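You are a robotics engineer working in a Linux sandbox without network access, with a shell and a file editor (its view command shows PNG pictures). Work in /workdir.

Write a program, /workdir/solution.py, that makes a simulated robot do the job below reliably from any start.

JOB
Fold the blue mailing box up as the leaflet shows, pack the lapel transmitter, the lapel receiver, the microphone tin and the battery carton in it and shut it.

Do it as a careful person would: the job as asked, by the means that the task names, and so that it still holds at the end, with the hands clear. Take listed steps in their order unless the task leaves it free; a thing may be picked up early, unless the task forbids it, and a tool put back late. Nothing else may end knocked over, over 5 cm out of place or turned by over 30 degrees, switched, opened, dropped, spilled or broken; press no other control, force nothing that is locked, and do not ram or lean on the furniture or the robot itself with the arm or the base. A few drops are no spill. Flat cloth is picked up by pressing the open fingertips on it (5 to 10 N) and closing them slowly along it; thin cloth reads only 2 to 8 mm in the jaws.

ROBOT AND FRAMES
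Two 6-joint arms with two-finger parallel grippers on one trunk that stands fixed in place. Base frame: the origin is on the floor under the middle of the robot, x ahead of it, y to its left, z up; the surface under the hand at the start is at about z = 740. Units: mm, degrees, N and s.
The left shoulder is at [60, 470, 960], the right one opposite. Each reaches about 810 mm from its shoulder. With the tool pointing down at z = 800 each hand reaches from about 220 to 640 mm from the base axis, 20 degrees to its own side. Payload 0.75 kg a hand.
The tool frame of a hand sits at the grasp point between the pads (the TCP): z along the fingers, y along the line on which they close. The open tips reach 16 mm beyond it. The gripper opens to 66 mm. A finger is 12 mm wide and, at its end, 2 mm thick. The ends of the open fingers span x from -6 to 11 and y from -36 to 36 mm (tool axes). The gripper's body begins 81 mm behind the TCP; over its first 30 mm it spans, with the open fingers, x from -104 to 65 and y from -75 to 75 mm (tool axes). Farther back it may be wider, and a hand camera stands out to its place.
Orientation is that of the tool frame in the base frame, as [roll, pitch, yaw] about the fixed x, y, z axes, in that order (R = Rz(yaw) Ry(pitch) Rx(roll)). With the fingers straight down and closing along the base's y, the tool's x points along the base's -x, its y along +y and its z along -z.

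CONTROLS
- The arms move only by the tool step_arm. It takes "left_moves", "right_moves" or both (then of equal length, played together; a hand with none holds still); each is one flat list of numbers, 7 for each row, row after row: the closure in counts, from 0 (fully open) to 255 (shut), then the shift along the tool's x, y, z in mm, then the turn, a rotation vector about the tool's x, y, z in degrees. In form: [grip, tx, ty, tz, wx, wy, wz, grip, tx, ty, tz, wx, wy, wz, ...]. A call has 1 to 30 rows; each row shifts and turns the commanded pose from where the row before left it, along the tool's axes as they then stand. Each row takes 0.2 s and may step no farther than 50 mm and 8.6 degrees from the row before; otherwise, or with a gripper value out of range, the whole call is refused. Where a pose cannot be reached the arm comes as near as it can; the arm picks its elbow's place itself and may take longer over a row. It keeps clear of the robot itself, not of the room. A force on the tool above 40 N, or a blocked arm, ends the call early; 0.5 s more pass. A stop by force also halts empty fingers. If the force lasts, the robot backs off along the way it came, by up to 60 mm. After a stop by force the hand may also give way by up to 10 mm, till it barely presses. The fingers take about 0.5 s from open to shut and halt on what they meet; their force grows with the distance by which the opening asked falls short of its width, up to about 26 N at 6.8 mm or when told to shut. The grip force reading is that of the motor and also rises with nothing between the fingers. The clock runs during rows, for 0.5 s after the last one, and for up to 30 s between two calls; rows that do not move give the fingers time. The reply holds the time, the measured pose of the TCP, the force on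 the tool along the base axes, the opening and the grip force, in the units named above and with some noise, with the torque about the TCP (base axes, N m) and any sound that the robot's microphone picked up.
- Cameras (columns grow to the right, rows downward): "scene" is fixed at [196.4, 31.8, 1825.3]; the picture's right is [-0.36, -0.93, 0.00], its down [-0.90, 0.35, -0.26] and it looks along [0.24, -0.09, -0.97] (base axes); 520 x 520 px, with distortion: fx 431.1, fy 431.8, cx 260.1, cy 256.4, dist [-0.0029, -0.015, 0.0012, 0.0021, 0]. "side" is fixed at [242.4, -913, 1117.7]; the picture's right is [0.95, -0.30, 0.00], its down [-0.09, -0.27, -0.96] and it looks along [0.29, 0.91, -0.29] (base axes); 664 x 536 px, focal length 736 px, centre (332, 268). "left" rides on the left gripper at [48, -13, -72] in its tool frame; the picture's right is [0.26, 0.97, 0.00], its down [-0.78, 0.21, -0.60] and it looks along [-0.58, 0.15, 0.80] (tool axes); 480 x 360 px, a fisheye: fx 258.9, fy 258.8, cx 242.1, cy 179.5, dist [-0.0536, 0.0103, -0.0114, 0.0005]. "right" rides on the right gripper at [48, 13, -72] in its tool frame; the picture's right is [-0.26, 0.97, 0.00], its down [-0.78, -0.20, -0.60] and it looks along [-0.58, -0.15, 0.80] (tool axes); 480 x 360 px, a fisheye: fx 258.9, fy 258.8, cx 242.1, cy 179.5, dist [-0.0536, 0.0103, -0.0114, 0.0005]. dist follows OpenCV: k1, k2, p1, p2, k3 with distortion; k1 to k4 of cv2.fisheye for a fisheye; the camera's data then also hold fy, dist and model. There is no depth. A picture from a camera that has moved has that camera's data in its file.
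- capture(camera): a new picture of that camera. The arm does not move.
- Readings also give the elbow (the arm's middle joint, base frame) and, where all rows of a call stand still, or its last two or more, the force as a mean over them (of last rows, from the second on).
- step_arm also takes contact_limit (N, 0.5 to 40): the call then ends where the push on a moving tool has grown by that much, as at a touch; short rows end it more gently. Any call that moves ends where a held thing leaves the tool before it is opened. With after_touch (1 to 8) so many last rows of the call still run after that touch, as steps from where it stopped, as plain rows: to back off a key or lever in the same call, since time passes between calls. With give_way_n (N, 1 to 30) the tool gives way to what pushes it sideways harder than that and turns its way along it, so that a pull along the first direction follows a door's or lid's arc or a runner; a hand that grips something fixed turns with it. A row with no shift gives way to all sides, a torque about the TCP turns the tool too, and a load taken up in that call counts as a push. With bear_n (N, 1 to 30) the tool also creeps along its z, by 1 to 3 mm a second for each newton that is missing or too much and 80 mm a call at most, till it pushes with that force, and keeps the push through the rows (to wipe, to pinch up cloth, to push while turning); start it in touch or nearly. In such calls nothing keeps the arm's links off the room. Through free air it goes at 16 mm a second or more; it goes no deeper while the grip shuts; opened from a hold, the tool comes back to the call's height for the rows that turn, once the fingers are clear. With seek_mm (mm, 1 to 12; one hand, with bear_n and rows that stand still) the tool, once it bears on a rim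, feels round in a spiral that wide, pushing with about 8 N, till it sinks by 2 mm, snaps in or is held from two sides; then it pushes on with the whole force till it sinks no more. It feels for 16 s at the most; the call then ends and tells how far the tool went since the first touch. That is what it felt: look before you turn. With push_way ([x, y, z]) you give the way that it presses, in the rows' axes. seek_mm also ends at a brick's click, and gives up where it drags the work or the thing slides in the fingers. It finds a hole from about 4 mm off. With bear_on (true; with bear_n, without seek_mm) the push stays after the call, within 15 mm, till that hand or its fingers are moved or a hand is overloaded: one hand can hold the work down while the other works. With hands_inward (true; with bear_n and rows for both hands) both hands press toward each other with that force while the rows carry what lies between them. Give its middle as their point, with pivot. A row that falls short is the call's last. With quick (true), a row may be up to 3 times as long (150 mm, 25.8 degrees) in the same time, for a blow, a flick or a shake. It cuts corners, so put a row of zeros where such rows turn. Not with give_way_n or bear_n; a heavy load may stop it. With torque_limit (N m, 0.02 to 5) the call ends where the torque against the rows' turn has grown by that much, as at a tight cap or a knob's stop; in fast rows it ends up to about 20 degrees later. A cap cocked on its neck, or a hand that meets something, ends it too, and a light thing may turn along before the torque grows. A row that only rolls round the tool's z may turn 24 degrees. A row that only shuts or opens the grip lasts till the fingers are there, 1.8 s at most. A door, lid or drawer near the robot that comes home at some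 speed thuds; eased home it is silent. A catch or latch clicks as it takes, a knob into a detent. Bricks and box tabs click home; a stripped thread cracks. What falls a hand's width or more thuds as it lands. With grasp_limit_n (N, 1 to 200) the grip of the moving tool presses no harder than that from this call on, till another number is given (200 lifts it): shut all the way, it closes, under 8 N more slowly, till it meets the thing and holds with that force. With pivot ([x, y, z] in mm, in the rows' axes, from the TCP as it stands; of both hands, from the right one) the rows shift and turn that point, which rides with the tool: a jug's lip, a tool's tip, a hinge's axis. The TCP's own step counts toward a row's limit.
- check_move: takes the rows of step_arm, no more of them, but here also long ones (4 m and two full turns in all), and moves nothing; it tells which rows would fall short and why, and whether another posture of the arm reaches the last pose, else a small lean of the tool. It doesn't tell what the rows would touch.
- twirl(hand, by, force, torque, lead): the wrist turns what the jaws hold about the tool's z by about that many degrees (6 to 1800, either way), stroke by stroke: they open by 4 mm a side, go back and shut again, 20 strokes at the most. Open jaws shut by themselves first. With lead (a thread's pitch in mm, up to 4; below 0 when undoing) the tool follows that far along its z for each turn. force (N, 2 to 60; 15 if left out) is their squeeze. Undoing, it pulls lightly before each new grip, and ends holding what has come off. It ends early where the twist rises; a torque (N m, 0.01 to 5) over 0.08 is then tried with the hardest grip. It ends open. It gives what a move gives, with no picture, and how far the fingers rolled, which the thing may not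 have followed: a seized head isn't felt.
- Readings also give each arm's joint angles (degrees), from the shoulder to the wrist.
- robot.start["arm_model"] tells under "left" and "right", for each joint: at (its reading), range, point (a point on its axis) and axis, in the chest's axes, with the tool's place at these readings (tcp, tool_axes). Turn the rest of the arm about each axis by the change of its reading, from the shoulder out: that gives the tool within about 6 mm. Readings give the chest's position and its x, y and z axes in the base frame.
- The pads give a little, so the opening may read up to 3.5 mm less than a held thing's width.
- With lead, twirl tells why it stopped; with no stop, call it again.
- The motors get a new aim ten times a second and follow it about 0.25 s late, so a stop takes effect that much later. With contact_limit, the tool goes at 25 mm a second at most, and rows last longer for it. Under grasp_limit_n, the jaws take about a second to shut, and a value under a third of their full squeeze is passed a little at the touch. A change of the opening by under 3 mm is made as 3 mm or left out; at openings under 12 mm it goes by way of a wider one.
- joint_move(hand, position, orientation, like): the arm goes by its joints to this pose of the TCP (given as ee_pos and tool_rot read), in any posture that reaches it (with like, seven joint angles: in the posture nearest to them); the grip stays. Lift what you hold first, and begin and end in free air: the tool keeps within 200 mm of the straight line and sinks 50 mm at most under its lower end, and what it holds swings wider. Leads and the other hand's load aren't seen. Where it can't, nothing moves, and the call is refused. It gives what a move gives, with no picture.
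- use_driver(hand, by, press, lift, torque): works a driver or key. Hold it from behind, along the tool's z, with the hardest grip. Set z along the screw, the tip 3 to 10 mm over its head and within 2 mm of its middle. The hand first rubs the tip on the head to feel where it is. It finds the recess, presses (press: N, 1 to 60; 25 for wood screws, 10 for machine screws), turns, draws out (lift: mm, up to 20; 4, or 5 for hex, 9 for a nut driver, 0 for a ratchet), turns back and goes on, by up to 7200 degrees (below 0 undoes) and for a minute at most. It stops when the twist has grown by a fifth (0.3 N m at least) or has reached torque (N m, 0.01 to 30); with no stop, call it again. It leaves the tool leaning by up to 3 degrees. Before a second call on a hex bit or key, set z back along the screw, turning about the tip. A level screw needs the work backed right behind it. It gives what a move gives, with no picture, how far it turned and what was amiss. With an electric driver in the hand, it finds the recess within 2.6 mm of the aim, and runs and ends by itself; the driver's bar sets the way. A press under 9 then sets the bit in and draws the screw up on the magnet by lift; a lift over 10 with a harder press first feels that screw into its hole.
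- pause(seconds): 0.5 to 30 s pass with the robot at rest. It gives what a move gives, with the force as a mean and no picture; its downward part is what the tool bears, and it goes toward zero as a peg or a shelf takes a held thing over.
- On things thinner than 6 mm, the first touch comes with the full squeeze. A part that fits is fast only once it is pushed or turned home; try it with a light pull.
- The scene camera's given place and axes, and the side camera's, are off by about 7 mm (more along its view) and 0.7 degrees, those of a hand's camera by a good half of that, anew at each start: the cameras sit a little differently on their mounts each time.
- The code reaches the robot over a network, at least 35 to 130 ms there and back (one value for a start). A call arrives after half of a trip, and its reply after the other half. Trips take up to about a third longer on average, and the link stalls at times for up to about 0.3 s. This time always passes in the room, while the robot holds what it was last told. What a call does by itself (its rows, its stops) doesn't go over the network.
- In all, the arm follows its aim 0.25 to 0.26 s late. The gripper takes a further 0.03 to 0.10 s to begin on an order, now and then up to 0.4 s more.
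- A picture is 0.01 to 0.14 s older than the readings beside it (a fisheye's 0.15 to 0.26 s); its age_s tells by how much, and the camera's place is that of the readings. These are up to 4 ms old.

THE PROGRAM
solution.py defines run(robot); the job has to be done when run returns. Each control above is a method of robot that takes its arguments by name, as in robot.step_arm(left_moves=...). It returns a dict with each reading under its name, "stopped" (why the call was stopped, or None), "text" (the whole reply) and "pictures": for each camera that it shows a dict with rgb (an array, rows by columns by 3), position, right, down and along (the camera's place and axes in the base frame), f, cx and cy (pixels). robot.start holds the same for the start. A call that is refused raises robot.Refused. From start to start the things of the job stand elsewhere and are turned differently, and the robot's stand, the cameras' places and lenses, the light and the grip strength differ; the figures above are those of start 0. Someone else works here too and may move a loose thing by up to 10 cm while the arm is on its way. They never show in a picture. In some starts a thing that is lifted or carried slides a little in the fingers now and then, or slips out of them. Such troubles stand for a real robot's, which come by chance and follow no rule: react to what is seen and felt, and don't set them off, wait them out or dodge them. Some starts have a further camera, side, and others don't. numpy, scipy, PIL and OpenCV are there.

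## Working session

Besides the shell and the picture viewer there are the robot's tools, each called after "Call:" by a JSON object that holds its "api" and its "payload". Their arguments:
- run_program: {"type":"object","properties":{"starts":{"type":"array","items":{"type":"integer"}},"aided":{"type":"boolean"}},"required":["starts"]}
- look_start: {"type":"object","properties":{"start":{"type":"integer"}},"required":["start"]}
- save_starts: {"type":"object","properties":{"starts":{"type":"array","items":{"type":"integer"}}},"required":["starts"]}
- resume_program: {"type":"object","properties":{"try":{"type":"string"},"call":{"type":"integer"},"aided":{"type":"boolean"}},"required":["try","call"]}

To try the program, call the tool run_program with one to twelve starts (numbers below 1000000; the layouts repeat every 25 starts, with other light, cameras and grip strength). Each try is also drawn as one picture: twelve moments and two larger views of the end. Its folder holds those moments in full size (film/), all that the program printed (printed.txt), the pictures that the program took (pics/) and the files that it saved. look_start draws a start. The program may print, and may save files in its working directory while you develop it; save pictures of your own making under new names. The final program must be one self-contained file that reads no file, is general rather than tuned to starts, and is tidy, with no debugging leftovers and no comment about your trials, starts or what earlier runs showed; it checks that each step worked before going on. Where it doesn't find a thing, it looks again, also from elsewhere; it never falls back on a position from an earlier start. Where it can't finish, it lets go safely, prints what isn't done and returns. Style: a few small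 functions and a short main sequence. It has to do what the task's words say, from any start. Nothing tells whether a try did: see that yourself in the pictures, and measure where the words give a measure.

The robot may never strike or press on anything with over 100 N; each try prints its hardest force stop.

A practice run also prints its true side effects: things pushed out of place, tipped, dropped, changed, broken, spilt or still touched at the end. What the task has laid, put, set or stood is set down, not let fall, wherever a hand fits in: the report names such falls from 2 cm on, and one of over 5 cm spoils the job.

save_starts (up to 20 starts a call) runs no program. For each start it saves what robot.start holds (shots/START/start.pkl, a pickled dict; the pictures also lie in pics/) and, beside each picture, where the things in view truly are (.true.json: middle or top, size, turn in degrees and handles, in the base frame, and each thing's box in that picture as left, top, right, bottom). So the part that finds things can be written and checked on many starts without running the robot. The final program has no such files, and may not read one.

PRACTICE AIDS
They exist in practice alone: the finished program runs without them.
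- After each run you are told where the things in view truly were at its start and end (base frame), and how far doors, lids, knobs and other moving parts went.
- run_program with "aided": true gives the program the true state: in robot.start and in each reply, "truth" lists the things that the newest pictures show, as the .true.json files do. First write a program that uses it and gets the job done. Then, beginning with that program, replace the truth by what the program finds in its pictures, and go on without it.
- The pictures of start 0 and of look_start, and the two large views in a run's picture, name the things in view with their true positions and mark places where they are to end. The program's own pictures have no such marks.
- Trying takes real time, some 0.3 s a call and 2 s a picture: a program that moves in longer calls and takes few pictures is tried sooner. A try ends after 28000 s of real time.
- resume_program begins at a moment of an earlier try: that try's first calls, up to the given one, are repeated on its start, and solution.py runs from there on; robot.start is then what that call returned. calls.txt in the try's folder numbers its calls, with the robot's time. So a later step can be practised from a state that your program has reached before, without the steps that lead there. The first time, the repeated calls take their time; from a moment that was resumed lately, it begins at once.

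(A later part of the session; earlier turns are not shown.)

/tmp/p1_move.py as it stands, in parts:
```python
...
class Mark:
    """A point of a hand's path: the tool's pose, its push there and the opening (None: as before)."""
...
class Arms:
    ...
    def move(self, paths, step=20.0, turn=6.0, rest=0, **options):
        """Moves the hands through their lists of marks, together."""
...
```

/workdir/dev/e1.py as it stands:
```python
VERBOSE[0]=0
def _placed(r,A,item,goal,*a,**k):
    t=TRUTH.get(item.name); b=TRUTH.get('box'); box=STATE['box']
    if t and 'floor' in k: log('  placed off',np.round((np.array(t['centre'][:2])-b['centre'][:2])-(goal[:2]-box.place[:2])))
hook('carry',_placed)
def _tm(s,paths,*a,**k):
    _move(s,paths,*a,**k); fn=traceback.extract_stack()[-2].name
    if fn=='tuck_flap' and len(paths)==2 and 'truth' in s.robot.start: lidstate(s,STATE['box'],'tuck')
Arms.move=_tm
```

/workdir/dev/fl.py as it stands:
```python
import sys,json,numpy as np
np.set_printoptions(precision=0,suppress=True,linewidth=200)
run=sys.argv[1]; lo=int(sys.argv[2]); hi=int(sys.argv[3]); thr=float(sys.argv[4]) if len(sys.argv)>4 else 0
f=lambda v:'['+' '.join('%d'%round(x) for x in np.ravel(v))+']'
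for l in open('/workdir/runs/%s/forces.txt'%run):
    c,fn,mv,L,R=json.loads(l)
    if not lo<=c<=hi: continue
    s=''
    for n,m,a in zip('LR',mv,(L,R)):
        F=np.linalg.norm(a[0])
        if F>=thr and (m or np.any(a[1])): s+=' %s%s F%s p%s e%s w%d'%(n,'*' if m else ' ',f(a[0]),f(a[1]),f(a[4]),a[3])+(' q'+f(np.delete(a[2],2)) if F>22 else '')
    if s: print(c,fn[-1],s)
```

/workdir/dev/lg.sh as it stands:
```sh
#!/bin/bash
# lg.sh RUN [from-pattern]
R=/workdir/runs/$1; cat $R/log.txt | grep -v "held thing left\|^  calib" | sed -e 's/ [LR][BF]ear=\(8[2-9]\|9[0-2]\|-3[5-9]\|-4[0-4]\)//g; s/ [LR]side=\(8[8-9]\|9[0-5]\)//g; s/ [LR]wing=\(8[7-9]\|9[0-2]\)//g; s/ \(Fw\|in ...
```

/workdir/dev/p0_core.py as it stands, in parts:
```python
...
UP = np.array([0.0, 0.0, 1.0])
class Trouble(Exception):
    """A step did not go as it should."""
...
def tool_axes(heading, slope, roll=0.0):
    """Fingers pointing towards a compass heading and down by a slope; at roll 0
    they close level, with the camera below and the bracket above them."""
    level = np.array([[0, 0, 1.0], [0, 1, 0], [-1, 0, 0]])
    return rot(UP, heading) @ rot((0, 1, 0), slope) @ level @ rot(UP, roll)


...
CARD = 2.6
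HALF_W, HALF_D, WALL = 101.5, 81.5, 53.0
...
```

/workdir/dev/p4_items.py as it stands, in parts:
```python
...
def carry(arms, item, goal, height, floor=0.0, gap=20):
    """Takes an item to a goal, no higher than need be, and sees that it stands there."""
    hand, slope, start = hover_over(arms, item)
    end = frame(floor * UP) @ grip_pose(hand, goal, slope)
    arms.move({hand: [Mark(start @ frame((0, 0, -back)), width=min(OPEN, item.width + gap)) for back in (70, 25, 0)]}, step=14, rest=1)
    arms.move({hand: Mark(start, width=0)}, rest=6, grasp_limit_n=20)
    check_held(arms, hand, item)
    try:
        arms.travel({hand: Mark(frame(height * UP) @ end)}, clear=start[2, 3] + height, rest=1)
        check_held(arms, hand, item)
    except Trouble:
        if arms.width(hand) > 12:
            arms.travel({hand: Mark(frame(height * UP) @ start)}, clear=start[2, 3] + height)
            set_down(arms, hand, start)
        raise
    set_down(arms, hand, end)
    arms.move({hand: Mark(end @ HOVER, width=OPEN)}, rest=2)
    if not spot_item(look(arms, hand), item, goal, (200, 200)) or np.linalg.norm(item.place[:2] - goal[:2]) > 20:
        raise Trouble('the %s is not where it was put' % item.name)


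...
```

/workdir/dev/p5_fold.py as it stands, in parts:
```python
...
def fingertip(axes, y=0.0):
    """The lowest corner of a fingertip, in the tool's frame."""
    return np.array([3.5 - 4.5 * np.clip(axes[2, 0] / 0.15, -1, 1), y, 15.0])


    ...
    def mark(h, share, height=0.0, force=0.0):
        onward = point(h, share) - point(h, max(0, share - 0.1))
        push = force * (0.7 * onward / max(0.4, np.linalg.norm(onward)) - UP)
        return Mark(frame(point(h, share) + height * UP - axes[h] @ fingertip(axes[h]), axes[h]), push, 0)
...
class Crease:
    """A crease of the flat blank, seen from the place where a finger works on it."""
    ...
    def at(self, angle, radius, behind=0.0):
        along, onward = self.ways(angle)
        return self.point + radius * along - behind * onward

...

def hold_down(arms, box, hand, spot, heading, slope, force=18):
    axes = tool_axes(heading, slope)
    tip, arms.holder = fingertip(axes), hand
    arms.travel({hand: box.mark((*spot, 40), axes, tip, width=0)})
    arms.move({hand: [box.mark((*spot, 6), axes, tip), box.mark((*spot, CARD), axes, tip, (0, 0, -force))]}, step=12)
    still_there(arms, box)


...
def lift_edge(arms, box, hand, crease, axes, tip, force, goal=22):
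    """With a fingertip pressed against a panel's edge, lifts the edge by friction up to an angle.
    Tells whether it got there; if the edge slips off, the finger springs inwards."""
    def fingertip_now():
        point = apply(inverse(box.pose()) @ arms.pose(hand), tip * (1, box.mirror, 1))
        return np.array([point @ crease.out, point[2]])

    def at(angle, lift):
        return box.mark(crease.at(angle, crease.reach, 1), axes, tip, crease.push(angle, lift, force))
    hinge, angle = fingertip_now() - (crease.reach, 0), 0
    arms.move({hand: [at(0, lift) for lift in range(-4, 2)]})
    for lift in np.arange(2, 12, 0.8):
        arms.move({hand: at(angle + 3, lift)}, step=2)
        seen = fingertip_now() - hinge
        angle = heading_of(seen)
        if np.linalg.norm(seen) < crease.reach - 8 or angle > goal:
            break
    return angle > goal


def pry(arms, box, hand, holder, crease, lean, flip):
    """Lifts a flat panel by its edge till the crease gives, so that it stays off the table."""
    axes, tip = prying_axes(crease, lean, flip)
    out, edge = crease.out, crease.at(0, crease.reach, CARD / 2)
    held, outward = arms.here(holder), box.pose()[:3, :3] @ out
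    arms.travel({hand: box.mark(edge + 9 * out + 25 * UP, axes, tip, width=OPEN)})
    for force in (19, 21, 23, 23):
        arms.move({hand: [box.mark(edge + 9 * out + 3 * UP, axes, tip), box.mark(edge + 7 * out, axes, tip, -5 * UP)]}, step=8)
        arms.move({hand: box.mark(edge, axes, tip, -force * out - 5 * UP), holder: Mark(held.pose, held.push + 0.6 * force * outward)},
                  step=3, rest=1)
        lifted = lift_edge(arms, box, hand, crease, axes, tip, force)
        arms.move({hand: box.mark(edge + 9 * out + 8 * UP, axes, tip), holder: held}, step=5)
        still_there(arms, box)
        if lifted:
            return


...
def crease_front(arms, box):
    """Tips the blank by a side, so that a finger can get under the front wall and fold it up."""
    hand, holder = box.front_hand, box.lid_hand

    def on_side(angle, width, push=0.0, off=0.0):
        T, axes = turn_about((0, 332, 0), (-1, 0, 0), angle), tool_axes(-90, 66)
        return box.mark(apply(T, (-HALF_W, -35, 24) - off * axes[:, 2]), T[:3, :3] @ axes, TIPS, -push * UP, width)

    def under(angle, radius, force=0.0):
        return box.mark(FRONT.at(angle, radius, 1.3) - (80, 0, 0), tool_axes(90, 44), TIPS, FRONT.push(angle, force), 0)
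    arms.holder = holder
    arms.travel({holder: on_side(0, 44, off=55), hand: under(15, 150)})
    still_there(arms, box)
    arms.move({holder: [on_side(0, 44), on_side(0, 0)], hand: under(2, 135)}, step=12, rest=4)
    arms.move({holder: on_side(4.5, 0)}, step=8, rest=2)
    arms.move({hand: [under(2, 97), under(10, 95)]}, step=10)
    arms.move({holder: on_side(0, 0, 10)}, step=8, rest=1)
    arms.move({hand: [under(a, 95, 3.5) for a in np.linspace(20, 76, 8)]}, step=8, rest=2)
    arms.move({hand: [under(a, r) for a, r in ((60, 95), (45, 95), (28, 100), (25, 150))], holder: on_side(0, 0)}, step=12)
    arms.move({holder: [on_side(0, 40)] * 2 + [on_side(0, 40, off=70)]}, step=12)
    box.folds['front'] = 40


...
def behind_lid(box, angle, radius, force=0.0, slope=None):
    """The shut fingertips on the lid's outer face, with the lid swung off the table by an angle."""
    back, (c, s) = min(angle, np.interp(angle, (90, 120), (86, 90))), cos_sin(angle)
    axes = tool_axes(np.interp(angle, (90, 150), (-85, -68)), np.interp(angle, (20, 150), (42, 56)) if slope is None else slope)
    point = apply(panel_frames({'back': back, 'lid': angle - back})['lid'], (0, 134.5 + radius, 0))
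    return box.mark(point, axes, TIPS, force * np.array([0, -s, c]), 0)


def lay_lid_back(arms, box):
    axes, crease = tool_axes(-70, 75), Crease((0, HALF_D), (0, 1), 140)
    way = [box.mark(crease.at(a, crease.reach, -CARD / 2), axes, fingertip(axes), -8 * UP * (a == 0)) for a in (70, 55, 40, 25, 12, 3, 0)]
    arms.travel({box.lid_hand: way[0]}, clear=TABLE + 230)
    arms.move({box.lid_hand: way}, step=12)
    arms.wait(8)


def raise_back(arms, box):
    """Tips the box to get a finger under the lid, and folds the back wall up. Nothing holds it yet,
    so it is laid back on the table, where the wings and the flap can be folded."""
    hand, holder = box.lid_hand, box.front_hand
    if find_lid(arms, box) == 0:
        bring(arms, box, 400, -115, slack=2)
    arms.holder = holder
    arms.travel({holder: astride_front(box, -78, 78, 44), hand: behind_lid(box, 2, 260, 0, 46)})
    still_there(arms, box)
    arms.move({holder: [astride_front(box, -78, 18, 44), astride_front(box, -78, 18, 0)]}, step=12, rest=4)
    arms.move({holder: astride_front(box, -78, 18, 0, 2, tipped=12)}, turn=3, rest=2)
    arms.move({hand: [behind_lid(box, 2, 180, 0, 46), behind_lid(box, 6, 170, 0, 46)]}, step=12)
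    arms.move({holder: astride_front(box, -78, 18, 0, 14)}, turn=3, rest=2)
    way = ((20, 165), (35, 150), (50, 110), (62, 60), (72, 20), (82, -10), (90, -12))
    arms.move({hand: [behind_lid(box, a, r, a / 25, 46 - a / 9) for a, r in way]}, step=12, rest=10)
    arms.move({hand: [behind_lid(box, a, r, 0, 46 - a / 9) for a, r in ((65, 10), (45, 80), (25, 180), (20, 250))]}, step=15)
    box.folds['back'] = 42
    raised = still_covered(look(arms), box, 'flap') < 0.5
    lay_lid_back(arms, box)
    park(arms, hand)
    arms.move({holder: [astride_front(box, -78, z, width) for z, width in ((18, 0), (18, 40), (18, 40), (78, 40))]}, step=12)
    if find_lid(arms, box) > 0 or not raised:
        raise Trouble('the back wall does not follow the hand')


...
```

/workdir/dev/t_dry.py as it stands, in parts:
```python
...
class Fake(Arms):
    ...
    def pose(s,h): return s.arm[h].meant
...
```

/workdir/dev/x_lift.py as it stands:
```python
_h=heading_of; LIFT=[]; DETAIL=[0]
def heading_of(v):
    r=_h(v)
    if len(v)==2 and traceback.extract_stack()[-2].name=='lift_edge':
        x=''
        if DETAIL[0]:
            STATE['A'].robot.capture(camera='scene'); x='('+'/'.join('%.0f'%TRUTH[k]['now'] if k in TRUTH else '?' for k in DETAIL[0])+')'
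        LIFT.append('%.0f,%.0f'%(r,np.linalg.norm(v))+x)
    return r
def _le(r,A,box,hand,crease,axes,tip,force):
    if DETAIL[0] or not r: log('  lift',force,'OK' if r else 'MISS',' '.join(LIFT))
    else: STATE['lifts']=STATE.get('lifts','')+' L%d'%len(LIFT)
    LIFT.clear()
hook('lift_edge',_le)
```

```bash
cd /workdir; for s in 11 5 7 8; do echo "== $s"; dev/lg.sh 087_start$s; done; for s in 24 9; do echo "== $s"; dev/lg.sh 087_start$s 'raise_side 1' | cut -c1-1100; done
```

```text
== 11
0 find_blank ok; 6 survey ok; 34 clr transmitter ok; 47 clr receiver ok; 59 clr tin; TROUBLE 67 Trouble('the tin is not in the fingers') [439, 167] -174; 75 clr tin; spot left tin 0.68 [392. 433. -6.4] err [8. -1. 0.]; ok; 87 clr carton; spot scene carton 0.56 [404. 462. 156.] err [8. -4. -4.]; ok; 88 survey_work_place ok d2; 127 raise_side 1 ok L10; 163 raise_side -1 ok d1 L6; 199 turn_ears -1 ok; 218 turn_ears 1 ok d2; 247 roll_front; !! call 293 click; ok d1; 298 lock_front ok; 298 raise_back ok d1  flap=-18; 322 raise_wing 1 ok d2 L11  flap=-17; 368 raise_wing -1 ok d1 L6  flap=-17; 404 raise_flap ok d1 L4  flap=62; 430 bring 398 -14 ok d2  flap=61; 441 pack transmitter; off [-1. 6.]; ok  flap=61; 454 pack receiver; off [-7. 6.]; ok  flap=61; 467 pack tin; spot scene tin 0.69 [392. 439. -5.3] err [8. 5. 0.]; spot left tin 0.68 [393. 436. -5.8] err [9. 2. 0.]; spot left tin 0.56 [449. 45.9 -47.5] err [5. -6.1 0. ]; off [-4. 5.]; ok  flap=61; 480 pack carton; off [-5. 2.]; ok  flap=61; 493 shut; 514 tuck B/L/F 87 79 94 w 89 88 [410, 18] 0 | [-2. 10. 79.] e [-2. -1. -2.] | [-4. -65. 65.] e [-4. 2. 2.]; 516 tuck B/L/F 87 81 93 w 89 88 [410, 18] 0 | [-1. 10. 77.] e [-1. -1. -1.] | [-4. -64. 65.] e [-4. 2. 2.]; 518 tuck B/L/F 87 83 93 w 89 88 [410, 18] 0 | [-1. 8. 73.] e [-1. -0.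 -0.] | [-5. -65. 65.] e [-5. 3. 2.]; ok  flap=87; 
== 5
0 find_blank ok; 6 survey ok; 34 clr transmitter ok; 47 clr receiver ok; 59 clr tin; TROUBLE 64 Trouble('the tin is not in the fingers') [451, -54] 17; 68 clr tin; spot left tin 0.62 [538. 439. -3.7] err [-6. 8. 0.]; ok; 80 clr carton; spot scene carton 0.57 [509. 440. 75.] err [-2. 1. -1.]; ok; 81 survey_work_place ok d2; 120 raise_side 1; !! call 133 {'stopped in row 5 (left hand)': 'F 40 N; ok d1 L13; 169 raise_side -1 ok d1 L7; 206 turn_ears -1 ok; 225 turn_ears 1 ok d2; 254 roll_front; !! call 287 click; ok d1; 311 lock_front ok; 311 raise_back ok d1; 335 raise_wing 1 ok d1 L8; 373 raise_wing -1 ok d1 L6; 409 raise_flap ok d1 L6  flap=60; 437 bring 398 -14 ok d2  Rwing=85; 448 pack transmitter; off [-0. -2.]; ok  Rwing=85; 461 pack receiver; off [2. -4.]; ok  Bw=2 Rwing=85; 474 pack tin; spot scene tin 0.70 [544. 438. -3.8] err [0. 7. 0.]; spot left tin 0.66 [539. 439. -3.7] err [-5. 8. 0.]; spot left tin 0.74 [442.9 9. -50.3] err [1.9 2. 0. ]; off [-2. -7.]; ok  Bw=2 Rwing=85; 497 pack carton; off [-1. -6.]; ok  Bw=2 Rwing=85; 510 shut; 531 tuck B/L/F 90 63 101 w 88 88 [404, -26] 0 | [3. 10. 90.] e [3. -2. 8.] | [-1. -71. 60.] e [-1. -5. -3.]; 533 tuck B/L/F 90 66 106 w 88 88 [404, -27] 0 | [4. 7. 86.] e [3. -3. 9.] | [-1. -71. 60.] e [-1. -4. -3.]; 535 tuck B/L/F 90 70 109 w 88 88 [405, -27] 0 | [4. 6. 81.] e [3. -3. 8.] | [-2. -70. 60.] e [-2. -3. -3.]; ok  flap=85; 
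== 7
0 find_blank ok; 6 survey ok; 34 clr transmitter; TROUBLE 40 Trouble('the transmitter is not in the fingers') [424, 38] -9; 44 clr transmitter ok; 56 clr receiver ok; 68 clr tin ok; 80 clr carton ok; 81 survey_work_place ok d2; 120 raise_side 1 ok L11; 157 raise_side -1 ok d1 L8; 195 turn_ears -1 ok; 214 turn_ears 1 ok d1; 238 roll_front; !! call 270 click; ok d1; 296 lock_front ok; 296 raise_back ok d1  flap=-17; 320 raise_wing 1 ok d1 L9  flap=-17; 359 raise_wing -1 ok d1 L8  flap=-17; 397 raise_flap ok L5  flap=60; 419 bring 398 -14 ok d3  flap=60; 435 pack transmitter; off [-5. -1.]; ok  flap=60; 448 pack receiver; off [0. -2.]; ok  Bw=2 flap=60; 461 pack tin; off [-4. -4.]; ok  Bw=2 flap=60; 474 pack carton; off [-6. -3.]; ok  Bw=2 flap=60; 487 shut; 508 tuck B/L/F 89 75 97 w 89 89 [408, -15] 0 | [-0. 12. 80.] e [-0. 0. -1.] | [-1. -69. 58.] e [-1. -2. -5.]; 510 tuck B/L/F 88 80 95 w 89 89 [408, -15] 0 | [-1. 12. 74.] e [-1. 2. -4.] | [-2. -67. 59.] e [-2. -0. -4.]; 512 tuck B/L/F 88 83 94 w 89 89 [408, -15] 0 | [-1. 10. 70.] e [-1. 1. -4.] | [-2. -67. 59.] e [-2. 1. -4.]; ok  flap=86; 
== 8
0 find_blank ok; 6 survey ok; 34 clr transmitter ok; 47 clr receiver; TROUBLE 54 Trouble('the receiver is not where it was seen') [375, 64] -34; 58 clr receiver ok; 70 clr tin; spot scene tin 0.04 NOT FOUND; spot left tin 0.10 NOT FOUND; spot right tin 0.06 NOT FOUND; ok; 80 clr carton ok; 81 survey_work_place ok d2; 121 raise_side 1 ok L11; 158 raise_side -1 ok d1 L7; 195 turn_ears -1 ok; 214 turn_ears 1 ok d2; 243 roll_front; !! call 289 click; ok d1; 294 lock_front ok; 294 raise_back ok d1; 318 raise_wing 1 ok d1 L9; 357 raise_wing -1 ok d1 L8; 395 raise_flap ok L6  flap=60; 418 bring 398 -14 ok d2; 429 pack transmitter; spot scene transmitter 0.74 [389. -443. 3.] err [10.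 0. 0.]; off [-11. -1.]; ok; 442 pack receiver; off [-7. -1.]; ok; 455 pack tin; spot scene tin 0.08 NOT FOUND; spot left tin 0.19 NOT FOUND; spot right tin -0.00 NOT FOUND; off [-2. -1.]; ok; 477 pack carton; off [-1. -1.]; ok; 490 shut; 511 tuck B/L/F 89 74 106 w 88 89 [405, -15] 0 | [2. 13. 79.] e [2. 2. -3.] | [-1. -65. 62.] e [-1. 2. -0.]; 513 tuck B/L/F 88 78 106 w 88 89 [405, -15] 0 | [1. 13. 75.] e [1. 3. -2.] | [-1. -65. 63.] e [-1. 2. -0.]; 515 tuck B/L/F 88 81 104 w 88 89 [405, -15] 0 | [1. 12. 71.] e [2. 3. -2.] | [-2. -66. 62.] e [-2. 2. -1.]; ok  flap=86; 
== 24
106 raise_side 1 ok L11; 143 raise_side -1 ok d1 L8; 181 turn_ears -1 ok; 200 turn_ears 1 ok d2; 229 roll_front; !! call 240 {'stopped in row 4 (right hand)': 'F 40 N; !! call 241 {'stopped in row 4 (right hand)': 'F 40 N; TROUBLE 241 Trouble('stopped in row 4 (right hand): F 40 N; 249 roll_front; !! call 255 {'stopped in row 4 (right hand)': 'F 40 N; !! call 256 {'stopped in row 4 (right hand)': 'F 40 N; TROUBLE 256 Trouble('stopped in row 4 (right hand): F 40 N; 264 roll_front; !! call 275 {'stopped in row 4 (right hand)': 'F 40 N; !! call 276 {'stopped in row 4 (right hand)': 'F 40 N; TROUBLE 276 Trouble('stopped in row 4 (right hand): F 40 N; 
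Stopped: stopped in row 4 (right hand): the force on the tool passed its limit at 40 N (the readings are from after the stop); the commanded pose is now the measured one. Not done: roll the front wall in, lock its tabs, fold the back wall up, fold the lid's wings, fold the lid's flap, set the box ready for packing, pack the lapel transmitter, pack the lapel receiver, pack the microphone tin, pack the battery carton, shut the lid.
== 9
112 raise_side 1 ok L11; 149 raise_side -1 ok d1 L9; 188 turn_ears -1 ok; 207 turn_ears 1 ok d2; 236 roll_front; !! call 247 {'stopped in row 3 (right hand)': 'F 40 N; !! call 248 {'stopped in row 3 (right hand)': 'F 40 N; TROUBLE 248 Trouble('stopped in row 3 (right hand): F 40 N; 256 roll_front; !! call 262 {'stopped in row 4 (right hand)': 'F 40 N; !! call 263 {'stopped in row 3 (right hand)': 'F 40 N; TROUBLE 263 Trouble('stopped in row 3 (right hand): F 40 N; 271 roll_front; !! call 277 {'stopped in row 4 (right hand)': 'F 40 N; !! call 278 {'stopped in row 4 (right hand)': 'F 40 N; TROUBLE 278 Trouble('stopped in row 4 (right hand): F 40 N; 
Stopped: stopped in row 4 (right hand): the force on the tool passed its limit at 40 N (the readings are from after the stop); the commanded pose is now the measured one. Not done: roll the front wall in, lock its tabs, fold the back wall up, fold the lid's wings, fold the lid's flap, set the box ready for packing, pack the lapel transmitter, pack the lapel receiver, pack the microphone tin, pack the battery carton, shut the lid.
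```

```bash
cd /workdir; python3 dev/fl.py 087_start24 236 242; python3 dev/fl.py 087_start9 245 248;  python3 dev/fl.py 087_start7 247 251; echo; python3 dev/fl.py 087_start5 126 136; echo; python3 dev/fl.py 087_start11 61 70; echo;  python3 dev/fl.py 087_start5 60 66; echo; python3 dev/fl.py 087_start7 36 41; grep -h "held thing" runs/087_start{11,5,7}/log.txt | cut -c1-100
```

```text
236 _tm  L* F[0 -2 3] p[0 0 0] e[-2 -3 3] w43 R* F[-4 -2 3] p[0 0 0] e[-2 0 2] w0
238 _tm  L* F[-5 11 2] p[0 0 0] e[1 -1 3] w1 R* F[-6 -3 8] p[0 0 0] e[-1 -1 2] w0
239 _tm  L* F[6 -14 -4] p[0 0 0] e[1 0 3] w1
240 _tm  R* F[1 0 1] p[0 0 0] e[4 -38 -10] w0
241 _tm  L* F[-3 4 -1] p[0 0 0] e[2 2 1] w1 R* F[-1 1 2] p[0 0 0] e[7 -32 -10] w0
242 _tm  R* F[-2 1 -5] p[0 0 0] e[-4 0 -2] w0
245 _tm  L* F[-6 11 3] p[0 0 0] e[-1 2 2] w1 R* F[-8 -10 19] p[0 0 0] e[-4 -2 1] w0 q[5 31 138 84 46 -166]
246 _tm  L* F[6 -13 -4] p[0 0 0] e[0 2 3] w1
247 _tm  R* F[-1 0 2] p[0 0 0] e[0 -40 -11] w0
248 _tm  L* F[1 -2 0] p[0 0 0] e[-1 1 3] w1 R* F[0 2 0] p[0 0 0] e[5 -33 -11] w0
247 _tm  L* F[-5 12 3] p[0 0 0] e[0 -2 1] w2 R* F[-5 -2 4] p[0 0 0] e[-1 1 3] w0
248 _tm  L* F[7 -12 -3] p[0 0 0] e[2 0 0] w2
249 _tm  R* F[5 -2 -7] p[0 0 0] e[3 -2 4] w0
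250 _tm  L* F[-7 19 20] p[0 0 -10] e[4 5 0] w2 q[61 55 59 16 48 -38]
251 _tm  L  F[-4 10 17] p[0 0 -10] e[4 3 0] w2 R* F[-1 -4 -5] p[0 3 1] e[0 2 4] w0

126 _tm  L* F[6 -1 1] p[0 0 0] e[1 0 -2] w0 R* F[5 1 1] p[0 0 0] e[-1 1 1] w0
128 _tm  L* F[0 -2 4] p[0 0 0] e[-4 0 0] w0
129 _tm  L* F[-3 4 27] p[0 0 -18] e[-5 0 0] w0 q[63 55 68 3 19 -2]
131 _tm  L  F[-6 12 28] p[0 0 -18] e[-5 0 0] w0 q[63 55 68 3 19 -2] R* F[-6 -3 3] p[0 0 0] e[-2 1 0] w65
132 _tm  L  F[-5 10 28] p[0 0 -18] e[-5 0 0] w0 q[63 55 68 3 20 -2] R* F[6 2 10] p[0 0 -5] e[1 1 3] w65
133 _tm  L* F[1 -5 -1] p[11 0 -18] e[-1 -1 1] w0 R* F[-2 -1 1] p[-19 -1 -5] e[1 0 3] w65
134 _tm  L* F[-12 7 22] p[11 0 -18] e[-1 0 0] w0 q[63 55 68 3 19 -2] R* F[21 3 8] p[-19 -1 -5] e[0 0 3] w65 q[26 61 56 39 69 100]
135 _tm  L  F[-13 7 22] p[11 0 -18] e[-1 0 0] w0 q[63 55 68 3 19 -2] R* F[4 -4 0] p[-19 -1 1] e[0 -1 4] w65
136 _tm  L  F[-13 7 23] p[11 0 -18] e[-1 0 0] w0 q[63 55 68 3 19 -2] R* F[28 7 -5] p[-19 -1 1] e[0 -1 1] w66 q[26 61 56 39 69 100]

61 _tm  L* F[-6 3 1] p[0 0 0] e[-2 0 -1] w66
63 _tm  L* F[2 0 2] p[0 0 0] e[-1 0 1] w66
64 _tm  L* F[-1 0 3] p[0 0 0] e[-2 1 0] w47
65 _tm  L* F[1 0 0] p[0 0 0] e[-32 -34 -1] w6
66 _tm  L* F[-8 2 2] p[0 0 0] e[-32 -32 -1] w0 R* F[1 2 2] p[0 0 0] e[-3 1 -1] w66
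67 _tm  L* F[-7 0 2] p[0 0 0] e[-1 2 -2] w0
68 _tm  L* F[0 0 -4] p[0 0 0] e[-3 1 -2] w0
69 _tm  L* F[5 0 2] p[0 0 0] e[0 0 -1] w0

61 _tm  L* F[-4 2 2] p[0 0 0] e[1 -1 1] w65
63 _tm  L* F[-9 2 10] p[0 0 0] e[5 -4 10] w65
64 _tm  L* F[-1 1 8] p[0 0 0] e[8 -4 10] w0
65 _tm  L* F[1 -1 -4] p[0 0 0] e[0 -1 1] w0
66 _tm  L* F[6 -2 1] p[0 0 0] e[0 0 -1] w0

37 _tm  R* F[-5 -5 0] p[0 0 0] e[0 -1 -3] w66
39 _tm  R* F[-1 0 2] p[0 0 0] e[-2 0 1] w66
40 _tm  R* F[-2 -1 3] p[0 0 0] e[-2 0 1] w0
41 _tm  L* F[-1 -1 1] p[0 0 0] e[0 1 0] w66
!! call 65 {'stopped in row 7 (left hand)': 'the held thing left the tool; the commanded pose is now
!! call 275 {'stopped in row 30 (right hand)': 'the held thing left the tool; the commanded pose is 
!! call 282 {'stopped in row 3 (right hand)': 'the held thing left the tool; the commanded pose is n
!! call 259 {'stopped in row 30 (right hand)': 'the held thing left the tool; the commanded pose is 
!! call 266 {'stopped in row 2 (right hand)': 'the held thing left the tool; the commanded pose is n
```

```bash
cd /workdir; python3 - <<'E'
p='dev/p5_fold.py'; s=open(p).read()
def rep(a,b):
    global s
    assert s.count(a)==1,(a,s.count(a)); s=s.replace(a,b)
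rep("hand: under(2, 135)}","hand: under(7, 135)}")
rep("[under(2, 97), under(10, 95)]","[under(8, 97), under(11, 95)]")
rep("behind_lid(box, 2, 260, 0, 46)","behind_lid(box, 4, 260, 0, 46)")
rep("[behind_lid(box, 2, 180, 0, 46), behind_lid(box, 6, 170, 0, 46)]","[behind_lid(box, 4, 180, 0, 46), behind_lid(box, 6, 170, 0, 46)]")
rep("for lift in np.arange(2, 12, 0.8):","for lift in range(2, 15):")
rep("heading, slope, force=18):","heading, slope, force=17):")
rep("""        arms.move({hand: box.mark(edge, axes, tip, -force * out - 5 * UP), holder: Mark(held.pose, held.push + 0.6 * force * outward)},
                  step=3, rest=1)""","""        arms.move({hand: box.mark(edge, axes, tip, -force * out - 5 * UP), holder: Mark(held.pose, held.push + 0.5 * force * outward)},
                  step=1, rest=1)""")
rep("""    axes, crease = tool_axes(-70, 75), Crease((0, HALF_D), (0, 1), 140)
    way = [box.mark(crease.at(a, crease.reach, -CARD / 2), axes, fingertip(axes), -8 * UP * (a == 0)) for a in (70, 55, 40, 25, 12, 3, 0)]""",
"""    axes, crease = tool_axes(-70, 75), Crease((0, HALF_D), (0, 1), 190)
    way = [box.mark(crease.at(a, r, -CARD / 2), axes, fingertip(axes), -8 * UP * (a == 0))
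           for a, r in ((68, 190), (55, 190), (40, 190), (25, 180), (12, 155), (3, 140), (0, 140))]""")
open(p,'w').write(s)
p='dev/p4_items.py'; s=open(p).read()
rep("""    arms.move({hand: Mark(start, width=0)}, rest=6""","""    if (arms.pose(hand) - start)[2, 3] > 7:
        raise Trouble('a finger has come down on the %s' % item.name)
    arms.move({hand: Mark(start, width=0)}, rest=6""")
open(p,'w').write(s)
E
python3 - <<'E'
import json,glob,numpy as np
z=[]
for f in glob.glob('/workdir/runs/08[07]_*/forces.txt'):
    R=[json.loads(l) for l in open(f)]
    for i,r in enumerate(R[:-1]):
        if 'carry' in r[1] and 'hover_over' not in r[1] and 'set_down' not in r[1] and sum(r[2])==1:
            k=r[2].index(True)
            if r[3+k][3]>48 and R[i+1][3+k][3]<r[3+k][3]-6 and 'carry' in R[i+1][1] and 'set_down' not in R[i+1][1]: z.append(r[3+k][4][2])
print(sorted(z))
E
V=1 python3 dev/t_dry.py 10:13 0 13 | grep -A2 "roll_front\|raise_back"; dev/mk.sh dev/x_lift.py dev/e1.py
```

```text
[-3.2, -2.3, -1.9, -1.8, -1.6, -1.4, -1.3, -1.2, -1.2, -1.1, -0.9, -0.9, -0.8, -0.7, -0.6, -0.5, -0.4, -0.3, -0.3, -0.2, -0.2, 0.0, 0.0, 0.1, 0.1, 0.1, 0.2, 0.3, 0.3, 0.3, 0.4, 0.5, 0.5, 0.6, 0.6, 0.7, 0.8, 0.8, 0.9, 0.9, 0.9, 1.0, 1.0, 1.1, 1.2, 1.2, 1.2, 1.3, 1.6, 1.6, 1.7, 2.0, 2.0, 2.0, 2.6, 3.1, 4.2, 4.4, 10.0, 10.4]
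0 roll_front [] hands 23 
   left  spare  45 q2max  56 q3max 138 q4    0..  46 q5   20..  70 q6  -64..   3 jump   5 | body z  30 plate  63 leaflet 163
   right spare 111 q2max  44 q3max 138 q4    0..  87 q5   16..  70 q6 -159.. 131 jump   9 | body z  24 plate  84 leaflet 118
--
0 raise_back [] hands 72 
   left  spare  59 q2max  45 q3max 138 q4    0..  95 q5   30..  71 q6 -143..   3 jump  10 | body z  31 plate 141 leaflet 162
   right spare 137 q2max  39 q3max 138 q4    0..  16 q5   28..  70 q6  -17..  38 jump   6 | body z  63 plate 141 leaflet 148
--
13 roll_front [] hands 23 
   left  spare 124 q2max  41 q3max 138 q4    0..  87 q5   26..  70 q6 -159.. 131 jump   9 | body z  24 plate  84 leaflet 112
   right spare  45 q2max  56 q3max 138 q4    0..  46 q5   20..  70 q6  -64..   3 jump   5 | body z  30 plate  63 leaflet 163
--
13 raise_back [] hands 72 
   left  spare 137 q2max  39 q3max 138 q4    0..  16 q5   28..  70 q6  -17..  38 jump   6 | body z  63 plate 141 leaflet 148
   right spare  59 q2max  45 q3max 138 q4    0..  95 q5   30..  71 q6 -143..   3 jump  10 | body z  31 plate 141 leaflet 162
```

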